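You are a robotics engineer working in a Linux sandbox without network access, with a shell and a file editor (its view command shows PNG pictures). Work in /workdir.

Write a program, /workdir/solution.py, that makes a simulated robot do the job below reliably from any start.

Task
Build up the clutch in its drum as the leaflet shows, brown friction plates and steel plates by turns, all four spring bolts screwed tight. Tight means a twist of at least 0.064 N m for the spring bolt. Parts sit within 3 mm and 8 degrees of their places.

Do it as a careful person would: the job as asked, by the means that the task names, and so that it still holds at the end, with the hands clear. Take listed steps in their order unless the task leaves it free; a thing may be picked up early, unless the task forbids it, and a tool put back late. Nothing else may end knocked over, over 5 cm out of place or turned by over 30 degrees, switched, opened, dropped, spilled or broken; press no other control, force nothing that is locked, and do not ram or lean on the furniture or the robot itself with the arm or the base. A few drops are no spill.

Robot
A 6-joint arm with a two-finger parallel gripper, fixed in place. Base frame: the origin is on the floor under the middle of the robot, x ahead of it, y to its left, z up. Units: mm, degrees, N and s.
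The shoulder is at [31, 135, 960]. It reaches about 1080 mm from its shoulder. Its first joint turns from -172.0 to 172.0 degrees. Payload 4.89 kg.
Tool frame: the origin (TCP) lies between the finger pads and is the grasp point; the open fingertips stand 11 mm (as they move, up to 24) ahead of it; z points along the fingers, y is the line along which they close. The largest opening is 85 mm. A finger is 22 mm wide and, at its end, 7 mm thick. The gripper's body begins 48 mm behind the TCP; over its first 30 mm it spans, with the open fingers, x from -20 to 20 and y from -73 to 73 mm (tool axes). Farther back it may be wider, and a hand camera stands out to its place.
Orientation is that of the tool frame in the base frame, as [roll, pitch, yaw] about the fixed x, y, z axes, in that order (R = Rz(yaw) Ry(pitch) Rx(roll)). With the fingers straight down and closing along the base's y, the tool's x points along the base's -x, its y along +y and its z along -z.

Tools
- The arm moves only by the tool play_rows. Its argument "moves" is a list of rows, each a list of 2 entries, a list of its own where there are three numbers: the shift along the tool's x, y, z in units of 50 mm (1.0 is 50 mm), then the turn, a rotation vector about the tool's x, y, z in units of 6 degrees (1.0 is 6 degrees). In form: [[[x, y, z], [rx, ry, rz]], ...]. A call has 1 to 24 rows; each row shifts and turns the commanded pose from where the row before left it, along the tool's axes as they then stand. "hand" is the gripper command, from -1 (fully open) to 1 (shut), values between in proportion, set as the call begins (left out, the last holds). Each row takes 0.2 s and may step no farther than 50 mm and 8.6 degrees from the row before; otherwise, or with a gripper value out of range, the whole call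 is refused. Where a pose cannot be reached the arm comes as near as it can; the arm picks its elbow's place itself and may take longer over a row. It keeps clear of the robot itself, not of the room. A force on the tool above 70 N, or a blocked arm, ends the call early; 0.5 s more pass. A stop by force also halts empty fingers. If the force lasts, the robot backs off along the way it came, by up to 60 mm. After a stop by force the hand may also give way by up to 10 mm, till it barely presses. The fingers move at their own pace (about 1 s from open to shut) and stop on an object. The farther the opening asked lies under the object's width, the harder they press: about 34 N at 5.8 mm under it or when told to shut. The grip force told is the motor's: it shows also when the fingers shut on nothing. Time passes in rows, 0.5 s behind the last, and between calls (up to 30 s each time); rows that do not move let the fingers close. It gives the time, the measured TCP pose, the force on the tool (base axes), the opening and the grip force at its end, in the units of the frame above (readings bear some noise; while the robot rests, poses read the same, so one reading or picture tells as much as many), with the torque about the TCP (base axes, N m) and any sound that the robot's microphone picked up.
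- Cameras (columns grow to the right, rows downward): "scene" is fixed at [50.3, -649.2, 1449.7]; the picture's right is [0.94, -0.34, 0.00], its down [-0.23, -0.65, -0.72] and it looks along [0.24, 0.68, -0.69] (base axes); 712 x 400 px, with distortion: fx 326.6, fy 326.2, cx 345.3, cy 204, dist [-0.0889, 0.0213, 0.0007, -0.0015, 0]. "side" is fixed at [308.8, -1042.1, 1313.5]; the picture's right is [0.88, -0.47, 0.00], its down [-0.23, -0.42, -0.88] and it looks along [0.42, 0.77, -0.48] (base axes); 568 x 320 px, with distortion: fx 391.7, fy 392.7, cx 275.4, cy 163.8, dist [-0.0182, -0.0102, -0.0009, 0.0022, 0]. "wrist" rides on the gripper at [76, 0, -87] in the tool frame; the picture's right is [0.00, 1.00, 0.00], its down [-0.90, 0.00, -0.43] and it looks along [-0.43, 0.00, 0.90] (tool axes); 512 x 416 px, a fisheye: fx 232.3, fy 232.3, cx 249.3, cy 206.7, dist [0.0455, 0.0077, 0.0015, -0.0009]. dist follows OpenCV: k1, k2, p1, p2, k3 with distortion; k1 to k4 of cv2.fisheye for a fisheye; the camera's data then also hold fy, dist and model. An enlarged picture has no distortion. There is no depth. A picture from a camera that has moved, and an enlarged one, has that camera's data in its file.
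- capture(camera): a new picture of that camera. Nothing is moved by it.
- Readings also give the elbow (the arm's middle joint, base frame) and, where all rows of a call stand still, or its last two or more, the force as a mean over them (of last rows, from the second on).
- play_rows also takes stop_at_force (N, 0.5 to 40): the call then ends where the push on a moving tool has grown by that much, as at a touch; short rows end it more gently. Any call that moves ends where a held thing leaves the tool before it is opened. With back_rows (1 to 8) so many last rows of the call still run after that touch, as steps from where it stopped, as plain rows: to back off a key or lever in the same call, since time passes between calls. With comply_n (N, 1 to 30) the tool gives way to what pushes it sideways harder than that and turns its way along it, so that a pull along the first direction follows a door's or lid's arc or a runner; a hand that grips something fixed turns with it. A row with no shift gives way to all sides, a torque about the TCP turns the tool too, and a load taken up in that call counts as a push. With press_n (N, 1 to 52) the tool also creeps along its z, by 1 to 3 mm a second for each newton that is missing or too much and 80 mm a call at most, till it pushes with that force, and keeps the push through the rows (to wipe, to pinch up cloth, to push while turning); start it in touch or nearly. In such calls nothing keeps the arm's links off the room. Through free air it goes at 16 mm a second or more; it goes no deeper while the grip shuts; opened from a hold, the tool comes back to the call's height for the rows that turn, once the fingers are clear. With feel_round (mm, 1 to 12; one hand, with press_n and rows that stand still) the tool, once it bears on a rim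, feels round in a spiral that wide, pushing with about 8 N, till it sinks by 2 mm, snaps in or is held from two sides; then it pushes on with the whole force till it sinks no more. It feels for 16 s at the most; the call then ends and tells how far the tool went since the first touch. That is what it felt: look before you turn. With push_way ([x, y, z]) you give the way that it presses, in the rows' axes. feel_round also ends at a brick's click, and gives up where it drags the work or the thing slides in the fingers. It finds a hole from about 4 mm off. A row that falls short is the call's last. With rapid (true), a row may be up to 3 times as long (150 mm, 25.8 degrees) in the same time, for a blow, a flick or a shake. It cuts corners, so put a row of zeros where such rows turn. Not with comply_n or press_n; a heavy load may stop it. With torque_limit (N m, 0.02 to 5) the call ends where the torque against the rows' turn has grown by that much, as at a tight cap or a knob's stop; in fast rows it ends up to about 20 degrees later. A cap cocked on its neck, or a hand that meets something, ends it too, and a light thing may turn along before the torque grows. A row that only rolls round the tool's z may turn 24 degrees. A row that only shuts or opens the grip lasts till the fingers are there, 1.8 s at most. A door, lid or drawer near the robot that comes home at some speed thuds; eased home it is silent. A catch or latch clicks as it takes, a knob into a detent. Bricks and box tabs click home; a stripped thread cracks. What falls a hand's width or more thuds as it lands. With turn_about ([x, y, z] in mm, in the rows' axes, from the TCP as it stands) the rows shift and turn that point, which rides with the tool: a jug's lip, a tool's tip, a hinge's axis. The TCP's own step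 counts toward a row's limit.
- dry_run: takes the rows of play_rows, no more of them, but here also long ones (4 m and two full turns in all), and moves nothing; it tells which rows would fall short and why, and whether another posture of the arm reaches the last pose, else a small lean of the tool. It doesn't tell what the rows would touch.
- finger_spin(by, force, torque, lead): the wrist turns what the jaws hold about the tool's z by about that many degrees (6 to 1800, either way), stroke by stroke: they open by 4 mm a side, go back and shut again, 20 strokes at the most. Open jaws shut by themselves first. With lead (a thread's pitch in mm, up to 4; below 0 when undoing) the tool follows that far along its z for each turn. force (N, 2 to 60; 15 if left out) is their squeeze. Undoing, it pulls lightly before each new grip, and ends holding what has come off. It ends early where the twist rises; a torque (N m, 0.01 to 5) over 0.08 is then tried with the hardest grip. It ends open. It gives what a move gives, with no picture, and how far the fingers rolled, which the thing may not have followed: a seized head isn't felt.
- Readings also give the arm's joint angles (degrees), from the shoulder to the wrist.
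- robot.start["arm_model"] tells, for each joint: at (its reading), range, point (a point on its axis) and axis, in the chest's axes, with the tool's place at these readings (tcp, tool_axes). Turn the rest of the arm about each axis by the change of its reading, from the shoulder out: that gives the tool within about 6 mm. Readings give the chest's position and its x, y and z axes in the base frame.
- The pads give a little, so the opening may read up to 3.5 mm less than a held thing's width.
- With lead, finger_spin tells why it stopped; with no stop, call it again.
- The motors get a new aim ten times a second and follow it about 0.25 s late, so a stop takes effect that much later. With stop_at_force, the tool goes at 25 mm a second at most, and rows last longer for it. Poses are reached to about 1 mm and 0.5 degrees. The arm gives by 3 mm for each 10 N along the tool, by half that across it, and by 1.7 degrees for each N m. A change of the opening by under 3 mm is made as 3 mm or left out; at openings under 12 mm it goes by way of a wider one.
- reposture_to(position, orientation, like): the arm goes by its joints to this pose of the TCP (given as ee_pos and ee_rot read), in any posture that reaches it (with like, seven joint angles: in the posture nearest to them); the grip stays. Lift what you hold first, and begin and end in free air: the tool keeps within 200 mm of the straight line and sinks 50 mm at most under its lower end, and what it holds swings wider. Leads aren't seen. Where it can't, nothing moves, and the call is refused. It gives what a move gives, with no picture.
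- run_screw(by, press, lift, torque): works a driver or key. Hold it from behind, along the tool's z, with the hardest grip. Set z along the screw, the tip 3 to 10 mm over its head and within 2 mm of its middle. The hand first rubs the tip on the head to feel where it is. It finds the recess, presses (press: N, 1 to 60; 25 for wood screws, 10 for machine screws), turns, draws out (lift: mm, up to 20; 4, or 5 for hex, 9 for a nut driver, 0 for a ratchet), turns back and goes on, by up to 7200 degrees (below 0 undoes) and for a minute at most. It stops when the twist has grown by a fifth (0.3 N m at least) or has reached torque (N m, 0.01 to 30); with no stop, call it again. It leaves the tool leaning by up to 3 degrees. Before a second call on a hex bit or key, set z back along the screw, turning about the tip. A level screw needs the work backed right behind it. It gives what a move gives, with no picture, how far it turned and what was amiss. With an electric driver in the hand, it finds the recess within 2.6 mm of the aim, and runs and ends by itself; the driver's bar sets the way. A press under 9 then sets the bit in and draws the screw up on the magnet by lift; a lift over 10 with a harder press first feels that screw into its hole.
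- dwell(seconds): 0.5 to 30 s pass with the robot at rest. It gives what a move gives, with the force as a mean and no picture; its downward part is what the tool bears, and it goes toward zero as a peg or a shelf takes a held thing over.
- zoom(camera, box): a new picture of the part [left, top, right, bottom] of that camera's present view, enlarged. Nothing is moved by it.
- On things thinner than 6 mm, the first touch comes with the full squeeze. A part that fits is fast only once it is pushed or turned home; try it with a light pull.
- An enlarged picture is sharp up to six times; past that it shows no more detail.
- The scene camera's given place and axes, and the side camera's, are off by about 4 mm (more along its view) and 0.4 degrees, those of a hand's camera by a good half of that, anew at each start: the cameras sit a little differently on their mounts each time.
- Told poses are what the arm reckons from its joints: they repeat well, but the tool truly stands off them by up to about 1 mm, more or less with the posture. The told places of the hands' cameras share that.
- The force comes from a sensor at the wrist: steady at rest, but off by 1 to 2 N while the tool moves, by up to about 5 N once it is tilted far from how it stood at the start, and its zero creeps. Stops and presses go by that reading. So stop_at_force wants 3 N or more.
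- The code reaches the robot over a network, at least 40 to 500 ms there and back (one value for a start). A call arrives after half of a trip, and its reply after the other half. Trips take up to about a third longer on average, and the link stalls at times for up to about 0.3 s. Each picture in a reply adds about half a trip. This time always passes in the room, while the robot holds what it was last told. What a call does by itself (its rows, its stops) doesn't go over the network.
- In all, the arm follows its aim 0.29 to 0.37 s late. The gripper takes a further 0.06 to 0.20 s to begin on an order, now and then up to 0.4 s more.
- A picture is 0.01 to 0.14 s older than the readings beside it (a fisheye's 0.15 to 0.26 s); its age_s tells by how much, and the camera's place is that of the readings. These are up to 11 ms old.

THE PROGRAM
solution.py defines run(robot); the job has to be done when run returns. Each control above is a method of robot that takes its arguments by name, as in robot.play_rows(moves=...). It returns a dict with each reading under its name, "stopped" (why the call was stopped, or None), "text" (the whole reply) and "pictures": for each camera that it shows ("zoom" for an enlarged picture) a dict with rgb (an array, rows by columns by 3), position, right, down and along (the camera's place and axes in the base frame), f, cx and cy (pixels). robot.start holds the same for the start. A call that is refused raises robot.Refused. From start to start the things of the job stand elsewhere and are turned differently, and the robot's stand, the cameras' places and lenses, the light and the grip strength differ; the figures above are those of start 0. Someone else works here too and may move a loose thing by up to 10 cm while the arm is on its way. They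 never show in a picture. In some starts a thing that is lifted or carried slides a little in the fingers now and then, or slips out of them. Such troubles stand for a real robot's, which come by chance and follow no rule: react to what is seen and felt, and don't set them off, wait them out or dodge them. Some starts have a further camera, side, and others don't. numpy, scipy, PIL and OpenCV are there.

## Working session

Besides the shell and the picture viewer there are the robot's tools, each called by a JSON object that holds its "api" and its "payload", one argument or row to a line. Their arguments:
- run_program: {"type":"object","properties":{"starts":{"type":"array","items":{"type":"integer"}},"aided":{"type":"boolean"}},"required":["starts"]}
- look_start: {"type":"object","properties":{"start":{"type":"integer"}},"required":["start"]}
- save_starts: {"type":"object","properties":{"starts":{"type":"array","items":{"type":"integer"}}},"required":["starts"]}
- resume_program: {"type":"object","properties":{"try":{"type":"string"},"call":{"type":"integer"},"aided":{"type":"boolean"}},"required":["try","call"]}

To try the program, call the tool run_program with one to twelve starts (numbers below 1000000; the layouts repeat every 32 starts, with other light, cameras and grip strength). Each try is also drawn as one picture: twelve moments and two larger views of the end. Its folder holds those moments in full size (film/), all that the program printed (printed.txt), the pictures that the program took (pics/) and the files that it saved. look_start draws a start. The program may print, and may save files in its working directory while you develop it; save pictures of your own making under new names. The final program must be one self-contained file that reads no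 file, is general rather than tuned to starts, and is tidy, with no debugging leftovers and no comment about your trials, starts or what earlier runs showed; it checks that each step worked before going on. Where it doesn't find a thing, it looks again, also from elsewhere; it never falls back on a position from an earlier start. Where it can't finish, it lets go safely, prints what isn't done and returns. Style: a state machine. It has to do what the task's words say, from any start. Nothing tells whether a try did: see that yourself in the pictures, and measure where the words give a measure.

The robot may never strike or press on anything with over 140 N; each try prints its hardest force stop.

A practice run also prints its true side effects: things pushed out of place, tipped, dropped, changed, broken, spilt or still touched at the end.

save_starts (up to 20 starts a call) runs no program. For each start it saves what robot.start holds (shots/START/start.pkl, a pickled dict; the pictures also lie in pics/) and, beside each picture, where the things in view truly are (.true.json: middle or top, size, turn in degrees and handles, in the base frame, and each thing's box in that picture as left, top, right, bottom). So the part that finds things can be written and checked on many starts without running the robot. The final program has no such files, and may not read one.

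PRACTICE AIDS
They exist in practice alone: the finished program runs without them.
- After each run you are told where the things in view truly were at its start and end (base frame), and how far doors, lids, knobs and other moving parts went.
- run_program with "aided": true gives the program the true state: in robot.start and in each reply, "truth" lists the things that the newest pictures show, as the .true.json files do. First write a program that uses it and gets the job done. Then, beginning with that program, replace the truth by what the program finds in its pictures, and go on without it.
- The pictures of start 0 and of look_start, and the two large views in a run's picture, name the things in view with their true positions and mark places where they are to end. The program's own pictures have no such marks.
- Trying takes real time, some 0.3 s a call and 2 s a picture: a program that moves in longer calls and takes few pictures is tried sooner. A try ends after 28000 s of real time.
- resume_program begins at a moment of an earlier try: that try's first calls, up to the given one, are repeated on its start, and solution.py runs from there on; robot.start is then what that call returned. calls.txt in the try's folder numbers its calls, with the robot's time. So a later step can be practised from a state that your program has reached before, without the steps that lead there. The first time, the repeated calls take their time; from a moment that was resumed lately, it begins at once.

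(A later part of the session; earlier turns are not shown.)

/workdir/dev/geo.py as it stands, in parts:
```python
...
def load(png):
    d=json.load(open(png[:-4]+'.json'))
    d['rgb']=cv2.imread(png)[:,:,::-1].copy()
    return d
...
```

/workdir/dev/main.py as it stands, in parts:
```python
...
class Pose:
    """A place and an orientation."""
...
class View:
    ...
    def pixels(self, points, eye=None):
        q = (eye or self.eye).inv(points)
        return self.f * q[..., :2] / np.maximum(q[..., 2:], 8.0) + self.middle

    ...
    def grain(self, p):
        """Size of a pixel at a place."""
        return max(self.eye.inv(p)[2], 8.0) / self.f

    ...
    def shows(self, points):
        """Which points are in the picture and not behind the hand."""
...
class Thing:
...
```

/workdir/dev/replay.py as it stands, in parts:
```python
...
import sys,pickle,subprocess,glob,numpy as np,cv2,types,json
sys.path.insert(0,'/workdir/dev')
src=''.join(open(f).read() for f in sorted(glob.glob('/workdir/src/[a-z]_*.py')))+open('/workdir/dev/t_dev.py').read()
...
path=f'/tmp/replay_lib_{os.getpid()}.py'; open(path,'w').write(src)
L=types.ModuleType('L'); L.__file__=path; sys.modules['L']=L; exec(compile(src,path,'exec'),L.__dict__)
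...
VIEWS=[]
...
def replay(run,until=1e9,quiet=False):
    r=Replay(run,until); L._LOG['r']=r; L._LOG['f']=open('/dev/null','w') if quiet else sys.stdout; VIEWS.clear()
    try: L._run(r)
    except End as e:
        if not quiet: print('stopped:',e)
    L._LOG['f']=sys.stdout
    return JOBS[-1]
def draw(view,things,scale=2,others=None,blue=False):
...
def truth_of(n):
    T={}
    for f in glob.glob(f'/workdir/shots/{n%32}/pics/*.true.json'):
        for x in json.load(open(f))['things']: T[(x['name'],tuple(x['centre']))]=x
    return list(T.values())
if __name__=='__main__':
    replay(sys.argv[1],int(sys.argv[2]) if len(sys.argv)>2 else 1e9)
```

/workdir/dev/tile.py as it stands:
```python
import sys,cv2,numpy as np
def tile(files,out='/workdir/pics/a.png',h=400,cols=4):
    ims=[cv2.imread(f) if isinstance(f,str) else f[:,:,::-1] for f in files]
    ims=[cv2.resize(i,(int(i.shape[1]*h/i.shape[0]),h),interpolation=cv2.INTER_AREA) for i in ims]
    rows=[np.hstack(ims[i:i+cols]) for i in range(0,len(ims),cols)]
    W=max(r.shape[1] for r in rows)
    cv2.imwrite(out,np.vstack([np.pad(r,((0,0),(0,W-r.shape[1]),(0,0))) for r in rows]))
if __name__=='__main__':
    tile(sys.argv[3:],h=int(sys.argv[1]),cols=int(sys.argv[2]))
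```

```bash
cd /workdir; cut -c1-260 runs/011_start0/log.txt; echo; cut -c1-260 runs/011_start4/log.txt; python3 -c "
import numpy as np; print(np.load('dev/m0.npy'))"
```

```text
#3 t5 drum -12 P[819.5 -215.2 737.1][-0.37 0.01 -0.08] 0.73
#11 t21 calibrated <drum [819.9 -215.2 775.8] y0.0 t0.0> P[-0.29 -1.02 -0.20][-0.26 -0.04 -0.02] 0.88 (P[820.3 -215.4 739.2][0.16 -0.12 0.05], P[820.3 -214.9 739.0][0.17 0.04 0.01], P[819.6 -214.8 739.0][-0.15 0.21 0.01], P[819.4 -215.5 739.5][-0.35 0.03 0.04]
#14 t30 touch 1.58 <drum [819.9 -215.2 777.4] y0.0 t0.0> P[-0.29 -0.34 -1.63][-0.26 -0.04 -0.02] [1.04 1.00 0.96]
#26 t47 identify hub [626.1 -126.8 768.7] <hub [626.0 -127.7 766.8] y86.1 t0.0> 0.85 2
#26 t47 identify pressure plate [659.5 -596.3 768.3] <pressure plate [659.8 -596.3 768.1] y59.5 t1.5> 0.44 2
#26 t47 identify pressure plate [818.6 -602.2 768.3] <pressure plate [819.3 -601.8 767.1] y59.1 t0.7> 0.47 2
#26 t47 identify pressure plate [789.2 -447.0 768.3] <pressure plate [790.5 -446.1 771.2] y17.2 t1.0> 0.80 3
#26 t47 identify friction plate [660.7 -597.2 759.6] <friction plate [656.6 -596.0 756.9] y21.7 t4.4> 0.09 2
#26 t47 identify friction plate [819.7 -601.1 759.6] <friction plate [821.6 -602.0 758.0] y4.4 t3.6> 0.05 2
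#26 t47 identify friction plate [658.7 -603.1 745.6] <friction plate [659.3 -601.3 756.6] y17.6 t2.1> 0.06 2
#26 t47 identify friction plate [825.5 -605.0 745.6] <friction plate [825.1 -601.1 754.6] y4.3 t3.8> 0.08 2
#26 t47 identify friction plate [672.3 -595.3 745.6] <friction plate [670.8 -595.4 753.9] y13.1 t0.9> 0.17 2
#26 t47 identify friction plate [658.7 -579.8 815.7] <friction plate [659.3 -582.4 806.1] y10.2 t0.8> 0.10 2
#26 t47 identify friction plate [647.1 -589.5 759.6] <friction plate [648.2 -590.4 765.7] y3.5 t3.2> 0.13 2
#26 t47 identify friction plate [645.2 -595.3 745.6] <friction plate [639.2 -588.6 753.6] y3.0 t2.1> 0.12 2
#26 t47 identify friction plate [612.2 -126.0 745.6] <friction plate [615.2 -127.7 744.7] y26.9 t3.7> 0.14 2
#26 t47 identify friction plate [839.1 -612.8 745.6] <friction plate [830.6 -607.9 757.3] y20.8 t3.4> 0.17 2
#26 t47 identify friction plate [811.9 -597.2 745.6] <friction plate [813.7 -598.2 751.6] y26.0 t3.5> 0.16 2
#26 t47 identify friction plate [674.2 -589.5 759.6] <friction plate [669.4 -592.0 756.1] y2.2 t2.3> 0.15 2
#26 t47 identify friction plate [825.5 -451.8 759.6] <friction plate [824.5 -451.7 756.5] y-1.3 t3.2> 0.07 3
#26 t47 identify friction plate [635.5 -114.4 745.6] <friction plate [637.0 -116.9 745.7] y3.6 t0.9> 0.10 2
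#26 t47 identify steel plate [659.5 -598.2 758.8] <steel plate [659.8 -596.5 758.7] y3.0 t1.1> 0.64 2
#26 t47 identify steel plate [818.6 -602.2 758.8] <steel plate [819.6 -602.0 758.9] y19.0 t0.3> 0.78 2
#26 t47 identify steel plate [824.5 -452.9 758.8] <steel plate [823.8 -451.9 760.1] y4.4 t0.4> 0.83 3
#26 t47 identify rack [758.9 117.8 749.3] <rack [759.2 116.4 751.6] y171.5 t0.4> 0.68 2
#26 t47 identify rack [743.9 -521.2 749.3] <rack [742.0 -523.8 751.4] y178.0 t0.5> 0.87 3
#26 t47 identify kit board [653.9 -281.2 753.3] <kit board [654.6 -281.5 755.9] y-0.1 t0.6> 0.51 2
#30 t62 identify friction plate [774.7 -325.8 745.6] <friction plate [773.3 -324.1 745.1] y17.4 t1.8> 0.11 2
#30 t62 identify friction plate [834.8 -453.8 745.6] <friction plate [829.1 -463.2 739.5] y21.3 t0.4> 0.20 2
#30 t62 identify friction plate [801.9 -434.4 759.6] <friction plate [802.7 -439.1 761.6] y0.6 t0.7> 0.17 2
#30 t62 identify friction plate [805.8 -446.0 745.6] <friction plate [805.2 -445.2 755.1] y3.6 t1.6> 0.22 2
#30 t62 identify friction plate [809.6 -413.1 815.7] <friction plate [812.9 -416.7 815.2] y4.2 t1.1> 0.10 2
#30 t62 identify friction plate [776.7 -341.3 745.6] <friction plate [775.0 -342.6 741.9] y7.7 t3.7> 0.14 2
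#30 t62 identify friction plate [827.1 -467.4 745.6] <friction plate [834.3 -466.9 743.6] y16.7 t2.0> 0.30 2
#30 t62 identify friction plate [780.5 -453.8 745.6] <friction plate [785.1 -455.2 751.0] y27.3 t1.8> 0.22 2
#30 t62 identify friction plate [831.0 -335.5 745.6] <friction plate [831.1 -333.4 744.2] y6.9 t2.3> 0.09 2
#30 t62 identify friction plate [677.8 -306.4 745.6] <friction plate [676.1 -304.3 745.4] y9.9 t0.7> 0.20 2
#30 t62 identify friction plate [786.4 -416.9 815.7] <friction plate [794.3 -413.8 806.7] y14.2 t0.4> 0.16 2
#30 t62 identify friction plate [683.6 -304.5 759.6] <friction plate [677.4 -308.2 751.0] y0.2 t1.0> 0.11 2
#30 t62 identify friction plate [799.9 -250.2 815.7] <friction plate [804.0 -252.3 828.3] y3.1 t6.7> 0.21 2
#30 t62 identify friction plate [815.5 -234.6 759.6] <friction plate [807.8 -242.9 769.0] y2.9 t2.7> 0.15 2
#30 t62 identify washer [881.5 -398.0 744.8] <washer [879.5 -397.8 746.9] y0.0 t2.2> 0.31 2
#30 t62 identify washer [811.9 -330.8 744.8] <washer [811.5 -330.1 747.6] y0.0 t1.5> 0.29 2
#30 t62 identify washer [766.3 -268.4 814.9] <washer [773.0 -270.9 824.3] y0.0 t3.7> 0.24 2
#30 t62 identify washer [867.1 -471.2 744.8] <washer [867.5 -471.6 748.7] y0.0 t2.1> 0.22 2
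#30 t62 identify washer [881.5 -390.8 758.8] <washer [877.5 -393.1 757.5] y-0.0 t1.6> 0.30 2
#30 t62 identify washer [773.5 -273.2 814.9] <washer [771.8 -271.9 811.2] y-0.0 t1.6> 0.23 2
#30 t62 identify washer [892.3 -282.8 744.8] <washer [890.9 -279.0 742.0] y-0.0 t0.9> 0.50 2
#30 t62 identify washer [887.5 -389.6 744.8] <washer [878.0 -394.7 752.5] y0.0 t6.4> 0.30 2
#30 t62 identify washer [747.1 -351.2 744.8] <washer [747.9 -352.2 744.4] y-0.0 t2.5> 0.25 2
#30 t62 identify washer [756.7 -275.6 758.8] <washer [758.3 -273.6 768.4] y-0.0 t3.3> 0.49 2
#30 t62 identify washer [793.9 -448.4 758.8] <washer [790.6 -455.0 750.5] y0.0 t0.0> 0.00 2
#30 t62 identify washer [714.7 -251.6 758.8] <washer [717.3 -251.8 766.4] y-0.0 t3.6> 0.39 2
#30 t62 identify washer [701.5 -275.6 744.8] <washer [701.5 -280.6 744.8] y0.0 t0.0> 0.00 2
#30 t62 identify washer [874.3 -396.8 758.8] <washer [879.2 -397.1 748.5] y-0.0 t3.9> 0.29 2
#30 t62 identify spring [757.9 -274.2 760.8] <spring [759.0 -271.5 757.3] y11.0 t13.5> 0.78 2
#30 t62 identify spring [718.9 -253.2 760.8] <spring [717.4 -252.9 760.0] y0.9 t4.1> 0.48 2
#30 t62 identify spring [810.9 -331.2 760.8] <spring [815.7 -327.1 744.7] y-132.2 t35.0> 0.56 2
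#30 t62 identify bolt [734.9 -230.2 760.8] <bolt [734.6 -239.6 772.2] y93.0 t111.9> 0.35 2
#34 t72 identify friction plate [679.3 -302.0 745.6] <friction plate [676.5 -295.7 748.8] y23.8 t1.3> 0.16 2
#34 t72 identify friction plate [772.4 -325.2 745.6] <friction plate [765.1 -330.3 750.2] y2.9 t2.2> 0.12 2
#34 t72 identify friction plate [630.8 -259.3 745.6] <friction plate [632.0 -264.9 742.1] y28.6 t1.2> 0.18 2
#34 t72 identify friction plate [642.5 -416.4 745.6] <friction plate [641.4 -413.4 748.7] y16.4 t2.1> 0.11 2
#34 t72 identify friction plate [640.5 -408.6 759.6] <friction plate [645.2 -406.3 763.3] y22.8 t2.1> 0.10 2
#34 t72 identify friction plate [632.8 -302.0 745.6] <friction plate [629.5 -298.2 741.0] y21.6 t4.0> 0.21 2
#34 t72 identify friction plate [778.2 -340.8 745.6] <friction plate [769.9 -343.4 750.5] y21.3 t1.3> 0.13 2
#34 t72 identify friction plate [679.3 -257.4 745.6] <friction plate [676.7 -259.2 747.3] y13.2 t0.4> 0.14 2
#34 t72 identify friction plate [669.6 -315.5 759.6] <friction plate [667.1 -309.8 768.2] y17.5 t0.4> 0.10 2
#34 t72 identify friction plate [595.9 -404.8 745.6] <friction plate [597.1 -401.8 754.2] y28.2 t3.9> 0.09 2
#34 t72 identify washer [609.5 -236.4 758.8] <washer [609.3 -236.2 758.4] y0.0 t0.6> 0.93 2
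#34 t72 identify spring [651.9 -330.2 760.8] <spring [659.3 -329.4 757.5] y140.0 t40.4> 0.65 2
#34 t72 identify spring [723.9 -252.2 760.8] <spring [724.4 -247.5 752.7] y-120.9 t58.5> 0.49 2
#34 t72 identify bolt [547.9 -388.2 760.8] <bolt [554.6 -389.3 766.6] y31.1 t115.6> 0.68 1
#34 t72 identify bolt [606.9 -282.2 760.8] <bolt [609.4 -281.3 765.4] y30.1 t3.0> 0.81 2
#34 t72 identify bolt [652.9 -236.2 760.8] <bolt [654.6 -236.3 766.0] y28.9 t2.5> 0.73 2
#34 t72 identify bolt [652.9 -283.2 760.8] <bolt [654.4 -281.2 765.0] y33.0 t2.4> 0.83 2
#38 t81 identify friction plate [615.2 -133.9 745.6] <friction plate [620.7 -135.7 741.6] y-0.8 t3.2> 0.13 2
#38 t81 identify friction plate [632.7 -110.6 745.6] <friction plate [626.8 -112.1 735.1] y21.0 t1.5> 0.13 2
#38 t81 identify friction plate [617.2 -114.5 745.6] <friction plate [622.4 -117.9 745.2] y5.4 t2.4> 0.12 2
#38 t81 identify friction plate [619.1 -139.7 759.6] <friction plate [622.4 -137.9 752.3] y2.2 t3.9> 0.13 2
#38 t81 identify friction plate [644.3 -124.2 745.6] <friction plate [638.0 -121.8 735.8] y19.9 t2.2> 0.12 2
#38 t81 identify friction plate [624.9 -110.6 759.6] <friction plate [623.3 -116.8 749.9] y5.5 t0.9> 0.10 2
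#38 t81 identify friction plate [636.6 -141.7 745.6] <friction plate [633.2 -135.1 752.5] y3.6 t0.9> 0.09 2
#38 t81 identify friction plate [611.4 -124.2 759.6] <friction plate [614.4 -125.0 754.0] y28.1 t1.4> 0.11 2
#38 t81 identify friction plate [725.8 -81.5 745.6] <friction plate [725.6 -82.1 744.6] y28.7 t3.8> 0.10 2
#38 t81 identify friction plate [638.5 -254.1 759.6] <friction plate [643.3 -252.3 755.0] y17.4 t2.0> 0.09 2
#38 t81 identify friction plate [630.8 -265.8 745.6] <friction plate [633.2 -263.0 749.7] y0.3 t0.7> 0.18 2
#38 t81 identify friction plate [718.0 -83.5 759.6] <friction plate [719.1 -86.5 760.8] y14.3 t3.2> 0.09 2
#38 t81 identify friction plate [797.5 -207.6 745.6] <friction plate [799.7 -209.2 749.8] y13.0 t0.7> 0.15 2
#38 t81 identify friction plate [685.1 -258.0 745.6] <friction plate [681.1 -253.1 740.8] y21.1 t3.2> 0.11 2
#38 t81 identify spring [720.9 -253.2 760.8] <spring [721.1 -258.1 754.8] y134.2 t53.2> 0.52 2
#42 t90 identify friction plate [828.9 33.1 759.6] <friction plate [827.5 31.5 760.0] y21.6 t0.4> 0.86 2
#42 t90 identify friction plate [825.0 -89.1 745.6] <friction plate [828.4 -87.7 745.9] y7.4 t0.9> 0.09 2
#42 t90 identify friction plate [850.2 35.1 745.6] <friction plate [851.1 33.2 746.1] y13.2 t2.2> 0.16 2
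#42 t90 identify friction plate [731.9 -81.3 745.6] <friction plate [733.0 -87.3 752.5] y20.7 t2.5> 0.07 2
#42 t90 identify friction plate [844.4 15.7 759.6] <friction plate [845.7 16.6 760.0] y3.9 t1.1> 0.17 2
#42 t90 identify friction plate [813.4 21.5 759.6] <friction plate [816.5 32.5 749.5] y7.4 t1.7> 0.19 2
#42 t90 identify friction plate [770.7 -81.3 745.6] <friction plate [772.4 -83.8 744.6] y10.2 t2.7> 0.07 2
#42 t90 identify friction plate [799.8 -199.6 759.6] <friction plate [803.4 -196.3 763.5] y10.7 t2.9> 0.25 2
#42 t90 identify friction plate [821.2 50.6 745.6] <friction plate [820.4 38.7 753.4] y1.1 t2.7> 0.18 2
#42 t90 identify friction plate [842.5 -1.79 759.6] <friction plate [844.3 0.09 758.7] y10.5 t2.1> 0.10 2
#42 t90 identify friction plate [716.4 -79.4 745.6] <friction plate [711.4 -75.2 748.1] y15.2 t3.2> 0.09 2
#42 t90 cpu 15.56

#3 t6 drum -12 P[707.7 -379.0 735.1][0.05 0.31 45.1] 0.84
#11 t23 calibrated <drum [709.8 -378.3 771.7] y-45.0 t0.0> P[-1.49 -1.15 -0.53][-0.50 0.12 0.09] 0.88 (P[711.0 -378.5 734.5][0.39 -0.14 -45.0], P[710.2 -377.3 734.7][0.11 0.43 -45.0], P[708.7 -377.6 734.4][-0.49 0.31 -44.9], P[708.9 -379.2 734.6][-0.51 -0.30 -
#14 t32 touch 4.74 <drum [709.8 -378.3 776.5] y-45.0 t0.0> P[-1.50 0.88 -4.82][-0.50 0.12 0.09] [1.02 1.01 0.97]
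#26 t50 identify hub [654.4 -205.0 767.8] <hub [655.5 -204.9 764.6] y46.4 t0.1> 0.91 2
#26 t50 identify pressure plate [403.0 -474.2 767.4] <pressure plate [403.3 -474.6 767.4] y0.5 t0.2> 1.00 2
#26 t50 identify friction plate [421.7 -677.9 758.7] <friction plate [420.3 -682.2 756.9] y4.5 t0.8> 0.10 2
#26 t50 identify friction plate [320.9 -555.7 758.7] <friction plate [319.5 -551.6 761.8] y2.4 t7.6> 0.11 2
#26 t50 identify friction plate [538.1 -582.8 758.7] <friction plate [535.0 -583.3 761.9] y5.4 t4.1> 0.10 2
#26 t50 identify friction plate [425.6 -683.7 744.7] <friction plate [420.1 -677.2 753.9] y17.0 t2.8> 0.12 2
#26 t50 identify friction plate [543.9 -584.8 744.7] <friction plate [535.8 -585.3 755.5] y14.6 t4.0> 0.10 3
#26 t50 identify friction plate [332.5 -563.5 744.7] <friction plate [330.9 -558.8 755.2] y0.2 t4.5> 0.17 2
#26 t50 identify friction plate [319.0 -540.2 758.7] <friction plate [319.0 -541.8 763.9] y17.2 t3.5> 0.13 2
#26 t50 identify friction plate [328.7 -549.9 814.8] <friction plate [326.1 -549.8 813.5] y13.5 t4.1> 0.11 2
#26 t50 identify friction plate [524.5 -561.5 814.8] <friction plate [522.8 -557.2 824.5] y28.6 t0.6> 0.22 2
#26 t50 identify friction plate [427.6 -699.2 744.7] <friction plate [426.7 -689.2 757.1] y13.5 t2.5> 0.19 2
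#26 t50 identify friction plate [534.2 -567.3 758.7] <friction plate [538.4 -572.9 757.3] y7.7 t0.5> 0.20 3
#26 t50 identify friction plate [435.3 -685.6 758.7] <friction plate [432.8 -682.8 757.8] y0.4 t1.5> 0.21 2
#26 t50 identify friction plate [336.4 -553.8 758.7] <friction plate [331.4 -558.2 757.2] y0.3 t3.2> 0.18 2
#26 t50 identify friction plate [528.4 -580.9 744.7] <friction plate [527.6 -576.7 753.8] y11.4 t0.9> 0.14 2
#26 t50 identify steel plate [320.5 -554.7 757.9] <steel plate [321.6 -555.0 757.9] y14.5 t0.2> 1.00 2
#26 t50 identify steel plate [422.6 -678.4 757.9] <steel plate [423.5 -678.4 758.2] y0.5 t0.5> 0.98 2
#26 t50 identify steel plate [538.5 -582.2 757.9] <steel plate [539.2 -582.9 757.7] y16.5 t0.5> 0.98 2
#26 t50 identify rack [432.3 -568.8 748.4] <rack [429.8 -568.8 749.8] y129.6 t0.1> 0.89 2
#26 t50 identify rack [891.3 -109.8 748.4] <rack [891.1 -111.3 750.2] y132.0 t0.1> 0.81 2
#26 t50 identify kit board [546.3 -307.8 752.4] <kit board [546.4 -308.6 754.9] y44.9 t1.2> 0.56 2
#30 t65 identify friction plate [545.6 -593.8 744.7] <friction plate [543.2 -591.5 751.1] y21.5 t0.6> 0.20 2
#30 t65 identify friction plate [586.3 -440.6 744.7] <friction plate [589.4 -436.9 750.6] y16.3 t2.1> 0.09 2
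#30 t65 identify friction plate [522.3 -586.0 744.7] <friction plate [524.3 -585.9 744.1] y17.2 t1.2> 0.18 1
#30 t65 identify friction plate [646.4 -510.4 744.7] <friction plate [639.8 -515.4 752.9] y17.4 t1.8> 0.07 2
#30 t65 identify friction plate [516.5 -496.8 744.7] <friction plate [513.3 -496.4 744.3] y16.7 t2.0> 0.10 2
#30 t65 identify friction plate [541.7 -564.7 758.7] <friction plate [536.4 -567.0 757.8] y22.3 t2.3> 0.11 2
#30 t65 identify friction plate [555.3 -576.3 758.7] <friction plate [547.9 -577.4 755.8] y21.9 t2.4> 0.18 2
#30 t65 identify friction plate [526.2 -572.4 758.7] <friction plate [529.9 -579.1 757.0] y12.2 t3.0> 0.16 2
#30 t65 identify friction plate [640.6 -506.5 758.7] <friction plate [646.2 -510.3 750.9] y26.4 t0.3> 0.07 2
#30 t65 identify friction plate [619.3 -481.3 744.7] <friction plate [620.0 -478.7 752.7] y28.5 t1.1> 0.09 2
#30 t65 identify friction plate [613.4 -473.5 758.7] <friction plate [609.7 -479.8 766.6] y22.9 t1.9> 0.06 2
#30 t65 identify friction plate [694.9 -384.3 758.7] <friction plate [698.2 -386.0 758.7] y13.8 t0.0> 0.00 2
#30 t65 identify friction plate [547.5 -335.9 744.7] <friction plate [541.6 -327.5 735.7] y16.3 t0.6> 0.17 2
#30 t65 identify friction plate [501.0 -494.9 744.7] <friction plate [504.0 -491.6 748.2] y20.8 t1.4> 0.11 2
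#30 t65 identify washer [550.9 -511.3 743.9] <washer [551.7 -509.2 749.4] y-0.0 t2.6> 0.18 2
#30 t65 identify washer [506.5 -387.7 743.9] <washer [506.8 -387.3 744.0] y-0.0 t1.9> 0.19 2
#30 t65 identify washer [714.1 -476.5 743.9] <washer [715.7 -474.6 736.5] y0.0 t3.0> 0.47 2
#30 t65 identify washer [494.5 -445.3 814.0] <washer [493.2 -445.9 807.0] y0.0 t0.3> 0.13 2
#30 t65 identify washer [517.3 -420.1 814.0] <washer [519.1 -419.6 816.5] y0.0 t1.5> 0.18 2
#30 t65 identify washer [618.1 -381.7 757.9] <washer [618.7 -383.6 767.6] y-0.0 t1.8> 0.29 2
#30 t65 identify washer [614.5 -577.3 757.9] <washer [612.4 -578.1 755.2] y-0.0 t1.7> 0.23 2
#30 t65 identify washer [486.1 -421.3 757.9] <washer [481.1 -423.7 748.5] y0.0 t1.0> 0.12 2
#30 t65 identify washer [621.7 -583.3 757.9] <washer [616.5 -587.5 748.0] y-0.0 t5.9> 0.25 2
#30 t65 identify washer [612.1 -379.3 757.9] <washer [617.1 -382.6 767.5] y-0.0 t2.0> 0.44 2
#30 t65 identify washer [703.3 -476.5 757.9] <washer [713.0 -476.1 748.7] y0.0 t3.8> 0.26 2
#30 t65 identify washer [512.5 -396.1 743.9] <washer [512.0 -394.8 738.6] y0.0 t2.0> 0.17 2
#30 t65 identify washer [554.5 -502.9 757.9] <washer [552.1 -508.6 750.4] y0.0 t1.6> 0.15 2
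#30 t65 identify washer [565.3 -477.7 814.0] <washer [571.5 -482.0 808.0] y-0.0 t1.4> 0.17 2
#30 t65 identify spring [664.7 -449.1 759.9] <spring [666.8 -447.7 756.7] y-11.6 t8.3> 0.81 2
#30 t65 identify spring [616.7 -384.1 759.9] <spring [619.7 -379.2 750.9] y-126.4 t56.0> 0.49 2
#34 t75 identify friction plate [549.9 -339.1 744.7] <friction plate [554.5 -338.5 744.0] y15.1 t2.0> 0.12 2
#34 t75 identify friction plate [584.8 -439.9 744.7] <friction plate [583.1 -430.7 751.2] y6.5 t2.9> 0.12 2
#34 t75 identify friction plate [509.2 -500.1 744.7] <friction plate [513.6 -494.7 752.0] y3.8 t0.9> 0.16 1
#34 t75 identify friction plate [546.0 -275.1 744.7] <friction plate [541.6 -279.7 738.2] y17.5 t2.3> 0.13 2
#34 t75 identify friction plate [577.0 -308.1 758.7] <friction plate [573.2 -306.5 770.2] y17.0 t1.6> 0.08 2
#34 t75 identify friction plate [644.9 -215.0 758.7] <friction plate [643.6 -214.0 758.0] y24.9 t2.4> 0.21 1
#34 t75 identify friction plate [584.8 -432.2 758.7] <friction plate [588.6 -426.5 765.2] y16.5 t1.3> 0.10 2
#34 t75 identify friction plate [513.0 -488.4 758.7] <friction plate [509.7 -499.8 748.1] y8.9 t2.0> 0.12 2
#34 t75 identify friction plate [520.8 -304.2 744.7] <friction plate [526.7 -309.3 737.4] y17.0 t1.3> 0.10 2
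#34 t75 identify friction plate [515.0 -310.0 758.7] <friction plate [518.2 -308.8 767.5] y13.8 t3.1> 0.08 2
#34 t75 identify friction plate [679.8 -372.1 758.7] <friction plate [684.7 -370.9 759.6] y10.0 t1.4> 0.39 1
#34 t75 identify friction plate [577.0 -426.4 744.7] <friction plate [573.1 -425.1 747.5] y25.0 t1.9> 0.13 2
#34 t75 identify washer [546.5 -244.6 757.9] <washer [546.6 -244.2 756.8] y0.0 t0.5> 0.85 2
#34 t75 identify spring [616.9 -384.0 759.9] <spring [617.3 -383.6 755.6] y-19.0 t2.5> 0.79 2
#34 t75 identify spring [610.9 -309.0 759.9] <spring [614.6 -305.7 754.8] y-165.0 t26.8> 0.63 2
#34 t75 identify spring [511.9 -343.0 759.9] <spring [518.8 -343.9 751.5] y141.6 t34.7> 0.80 2
#34 t75 identify bolt [434.9 -239.0 759.9] <bolt [433.6 -235.8 746.2] y-26.4 t110.2> 0.37 2
#34 t75 identify bolt [479.9 -310.0 759.9] <bolt [482.7 -308.3 764.3] y47.1 t2.8> 0.95 2
#34 t75 identify bolt [578.9 -277.0 759.9] <bolt [578.2 -276.3 764.0] y43.7 t3.2> 0.92 2
#34 t75 identify bolt [512.9 -277.0 759.9] <bolt [514.4 -276.4 763.7] y44.4 t2.7> 0.87 2
#34 t75 identify bolt [545.9 -310.0 759.9] <bolt [546.3 -308.1 764.4] y43.9 t3.7> 0.90 2
#38 t86 identify friction plate [660.4 -189.8 744.7] <friction plate [664.0 -195.9 739.6] y17.0 t0.8> 0.12 2
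#38 t86 identify friction plate [668.1 -213.0 744.7] <friction plate [663.2 -212.4 735.9] y15.7 t8.0> 0.12 2
#38 t86 identify friction plate [648.7 -191.7 758.7] <friction plate [652.4 -194.7 759.0] y-0.9 t1.3> 0.10 2
#38 t86 identify friction plate [648.7 -218.9 758.7] <friction plate [649.5 -214.6 756.1] y8.0 t3.2> 0.10 2
#38 t86 identify friction plate [642.9 -193.6 744.7] <friction plate [646.2 -200.6 735.1] y22.0 t3.3> 0.12 2
#38 t86 identify friction plate [637.1 -205.3 758.7] <friction plate [641.9 -206.1 758.1] y21.2 t2.5> 0.07 2
#38 t86 identify friction plate [639.0 -211.1 744.7] <friction plate [643.5 -210.9 744.9] y5.5 t3.4> 0.09 2
#38 t86 identify friction plate [580.9 -311.9 744.7] <friction plate [580.4 -317.2 735.7] y9.9 t1.4> 0.10 2
#38 t86 identify friction plate [668.1 -193.6 758.7] <friction plate [665.4 -200.6 749.4] y14.9 t4.2> 0.09 2
#38 t86 identify friction plate [578.9 -306.1 758.7] <friction plate [579.0 -304.3 754.0] y3.1 t0.2> 0.10 2
#38 t86 identify friction plate [546.0 -279.0 744.7] <friction plate [541.6 -281.7 745.1] y13.4 t2.1> 0.18 2
#38 t86 identify friction plate [664.2 -222.7 758.7] <friction plate [663.3 -220.4 751.6] y22.2 t0.5> 0.08 2
#38 t86 identify friction plate [675.9 -199.5 744.7] <friction plate [671.9 -199.7 738.9] y13.5 t1.5> 0.07 2
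#38 t86 identify friction plate [693.3 -370.1 744.7] <friction plate [688.3 -375.1 744.7] y13.8 t0.0> 0.00 2
#42 t96 identify friction plate [890.3 -219.8 758.7] <friction plate [889.4 -220.9 759.4] y11.9 t0.5> 0.88 2
#42 t96 identify friction plate [888.4 -210.1 744.7] <friction plate [882.6 -211.7 753.9] y25.8 t4.8> 0.20 2
#42 t96 identify friction plate [876.7 -210.1 758.7] <friction plate [881.8 -213.2 752.7] y-0.6 t0.7> 0.18 2
#42 t96 identify friction plate [903.9 -225.7 744.7] <friction plate [901.3 -227.4 740.2] y7.2 t1.1> 0.22 2
#42 t96 identify friction plate [801.1 -299.3 744.7] <friction plate [800.0 -298.3 755.7] y28.0 t1.1> 0.08 2
#42 t96 identify friction plate [663.4 -219.8 758.7] <friction plate [660.5 -216.0 765.7] y6.6 t2.0> 0.12 2
#42 t96 identify friction plate [874.8 -229.5 758.7] <friction plate [880.4 -226.0 758.0] y23.8 t1.2> 0.17 2
#42 t96 identify friction plate [902.0 -235.3 758.7] <friction plate [900.1 -228.8 753.4] y13.5 t1.3> 0.21 2
#42 t96 identify friction plate [673.1 -202.4 744.7] <friction plate [664.0 -207.6 736.4] y26.6 t2.8> 0.14 2
#42 t96 cpu 14.95
[ 0.17398048 -0.00838483  0.04275494 -0.32869094 -0.33505947 -0.9897958 ]
```

```bash
cd /workdir; cat > /tmp/t2.py <<'E'
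import sys; sys.path.insert(0,'/workdir/dev')
from replay import *
ims=[]
for run in ('011_start0','011_start4'):
    j=replay(run,quiet=True); b=j.bench
    for v in VIEWS[-8:-4]:
        ims.append(np.dstack([v.blue]*3).astype(np.uint8)//2+(v.image/2).astype(np.uint8))
    for v in VIEWS[-8:-4]:
        ims.append(draw(v,b.loose+b.fixed,1))
tile(ims,h=450,cols=4)
E
python3 /tmp/t2.py
```

```text
(no output)
```

View /workdir/pics/a.png

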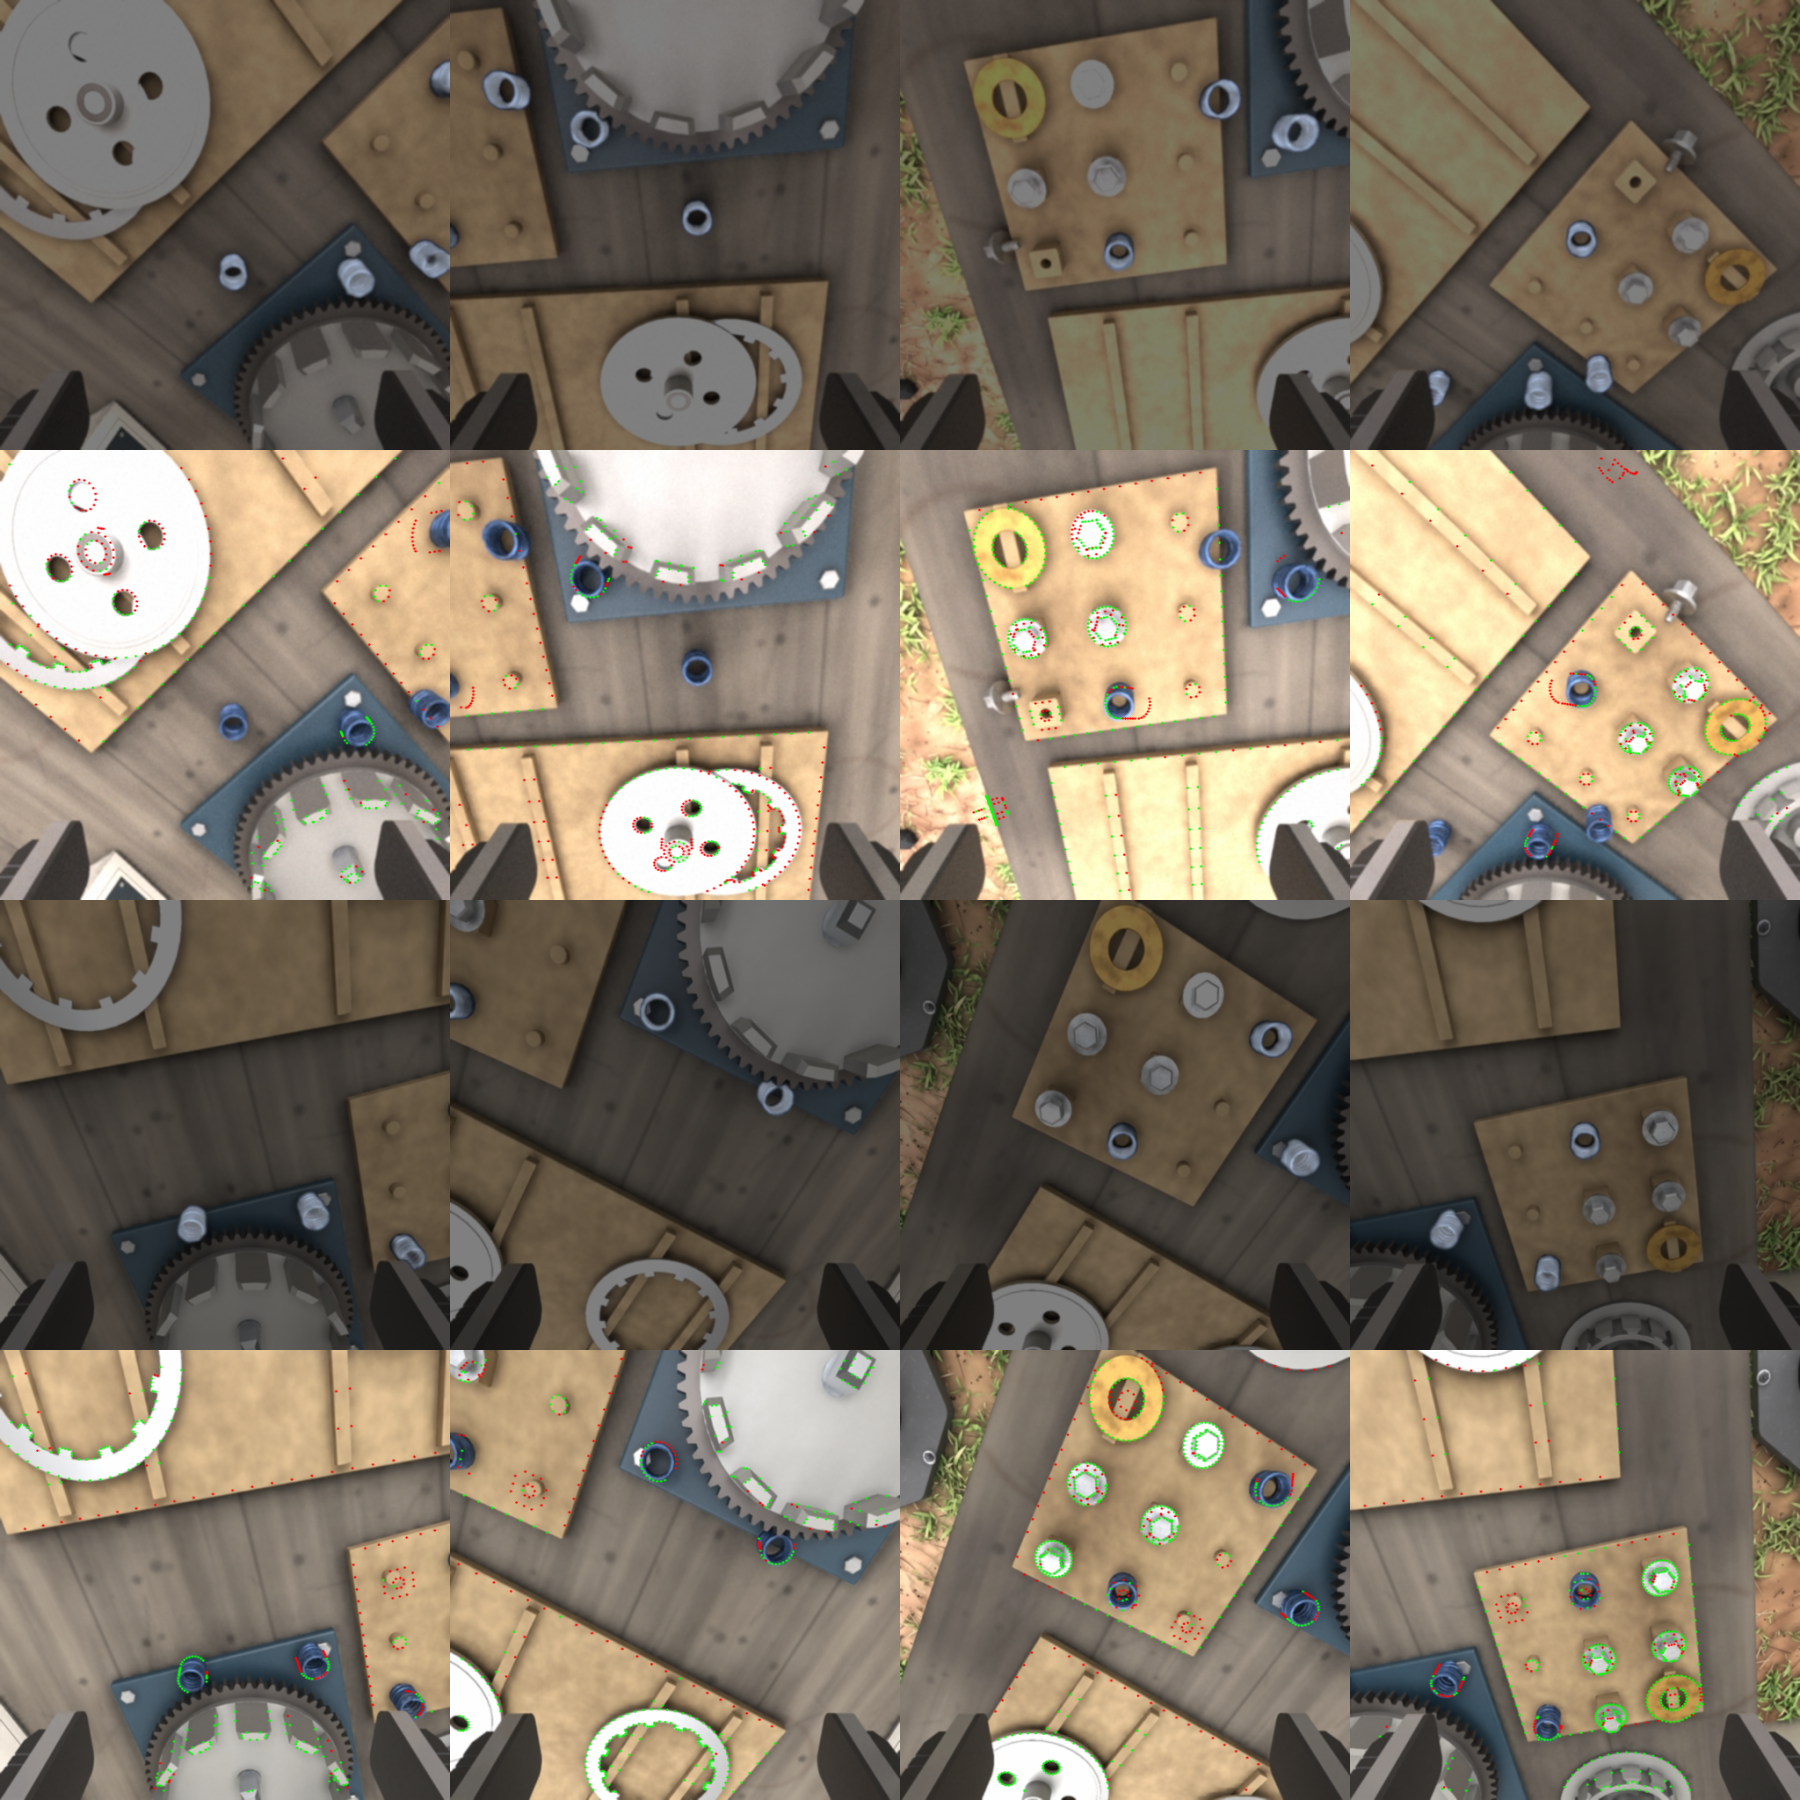

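```bash
cd /workdir; cat >> dev/replay.py <<'E'
def crop(v,things,p,r,size=300,others=(),blue=False,scale=3):
    im=draw(v,things,scale,others,blue); p=np.array(p,float)
    c=(v.pixels(p)+0.5)*scale-0.5; s=r/v.grain(p)*scale; h=size/2
    return cv2.warpAffine(im,np.array([[h/s,0,h-c[0]*h/s],[0,h/s,h-c[1]*h/s]]),(size,size),flags=cv2.INTER_AREA)
E
python3 - <<'E'
p='/workdir/dev/replay.py'; s=open(p).read()
m="if __name__=='__main__':\n    replay(sys.argv[1],int(sys.argv[2]) if len(sys.argv)>2 else 1e9)\n"
s=s.replace(m,'')+m; open(p,'w').write(s)
E
cat > /tmp/t2.py <<'E'
import sys; sys.path.insert(0,'/workdir/dev')
from replay import *
ims=[]
for run,n in (('011_start0',0),):
    j=replay(run,quiet=True); b=j.bench
    for t in truth_of(n):
        if 'blue' in t['name']:
            c=np.array(t['centre'],float); th=L.Thing(L.SPRING,L.Pose(c-[0,0,11]))
            for v in [v for v in VIEWS[-8:] if v.shows(c)[0]][:4]:
                ims.append(crop(v,[th],c,22,blue=True))
tile(ims,h=300,cols=5)
E
python3 /tmp/t2.py
```

```text
(no output)
```

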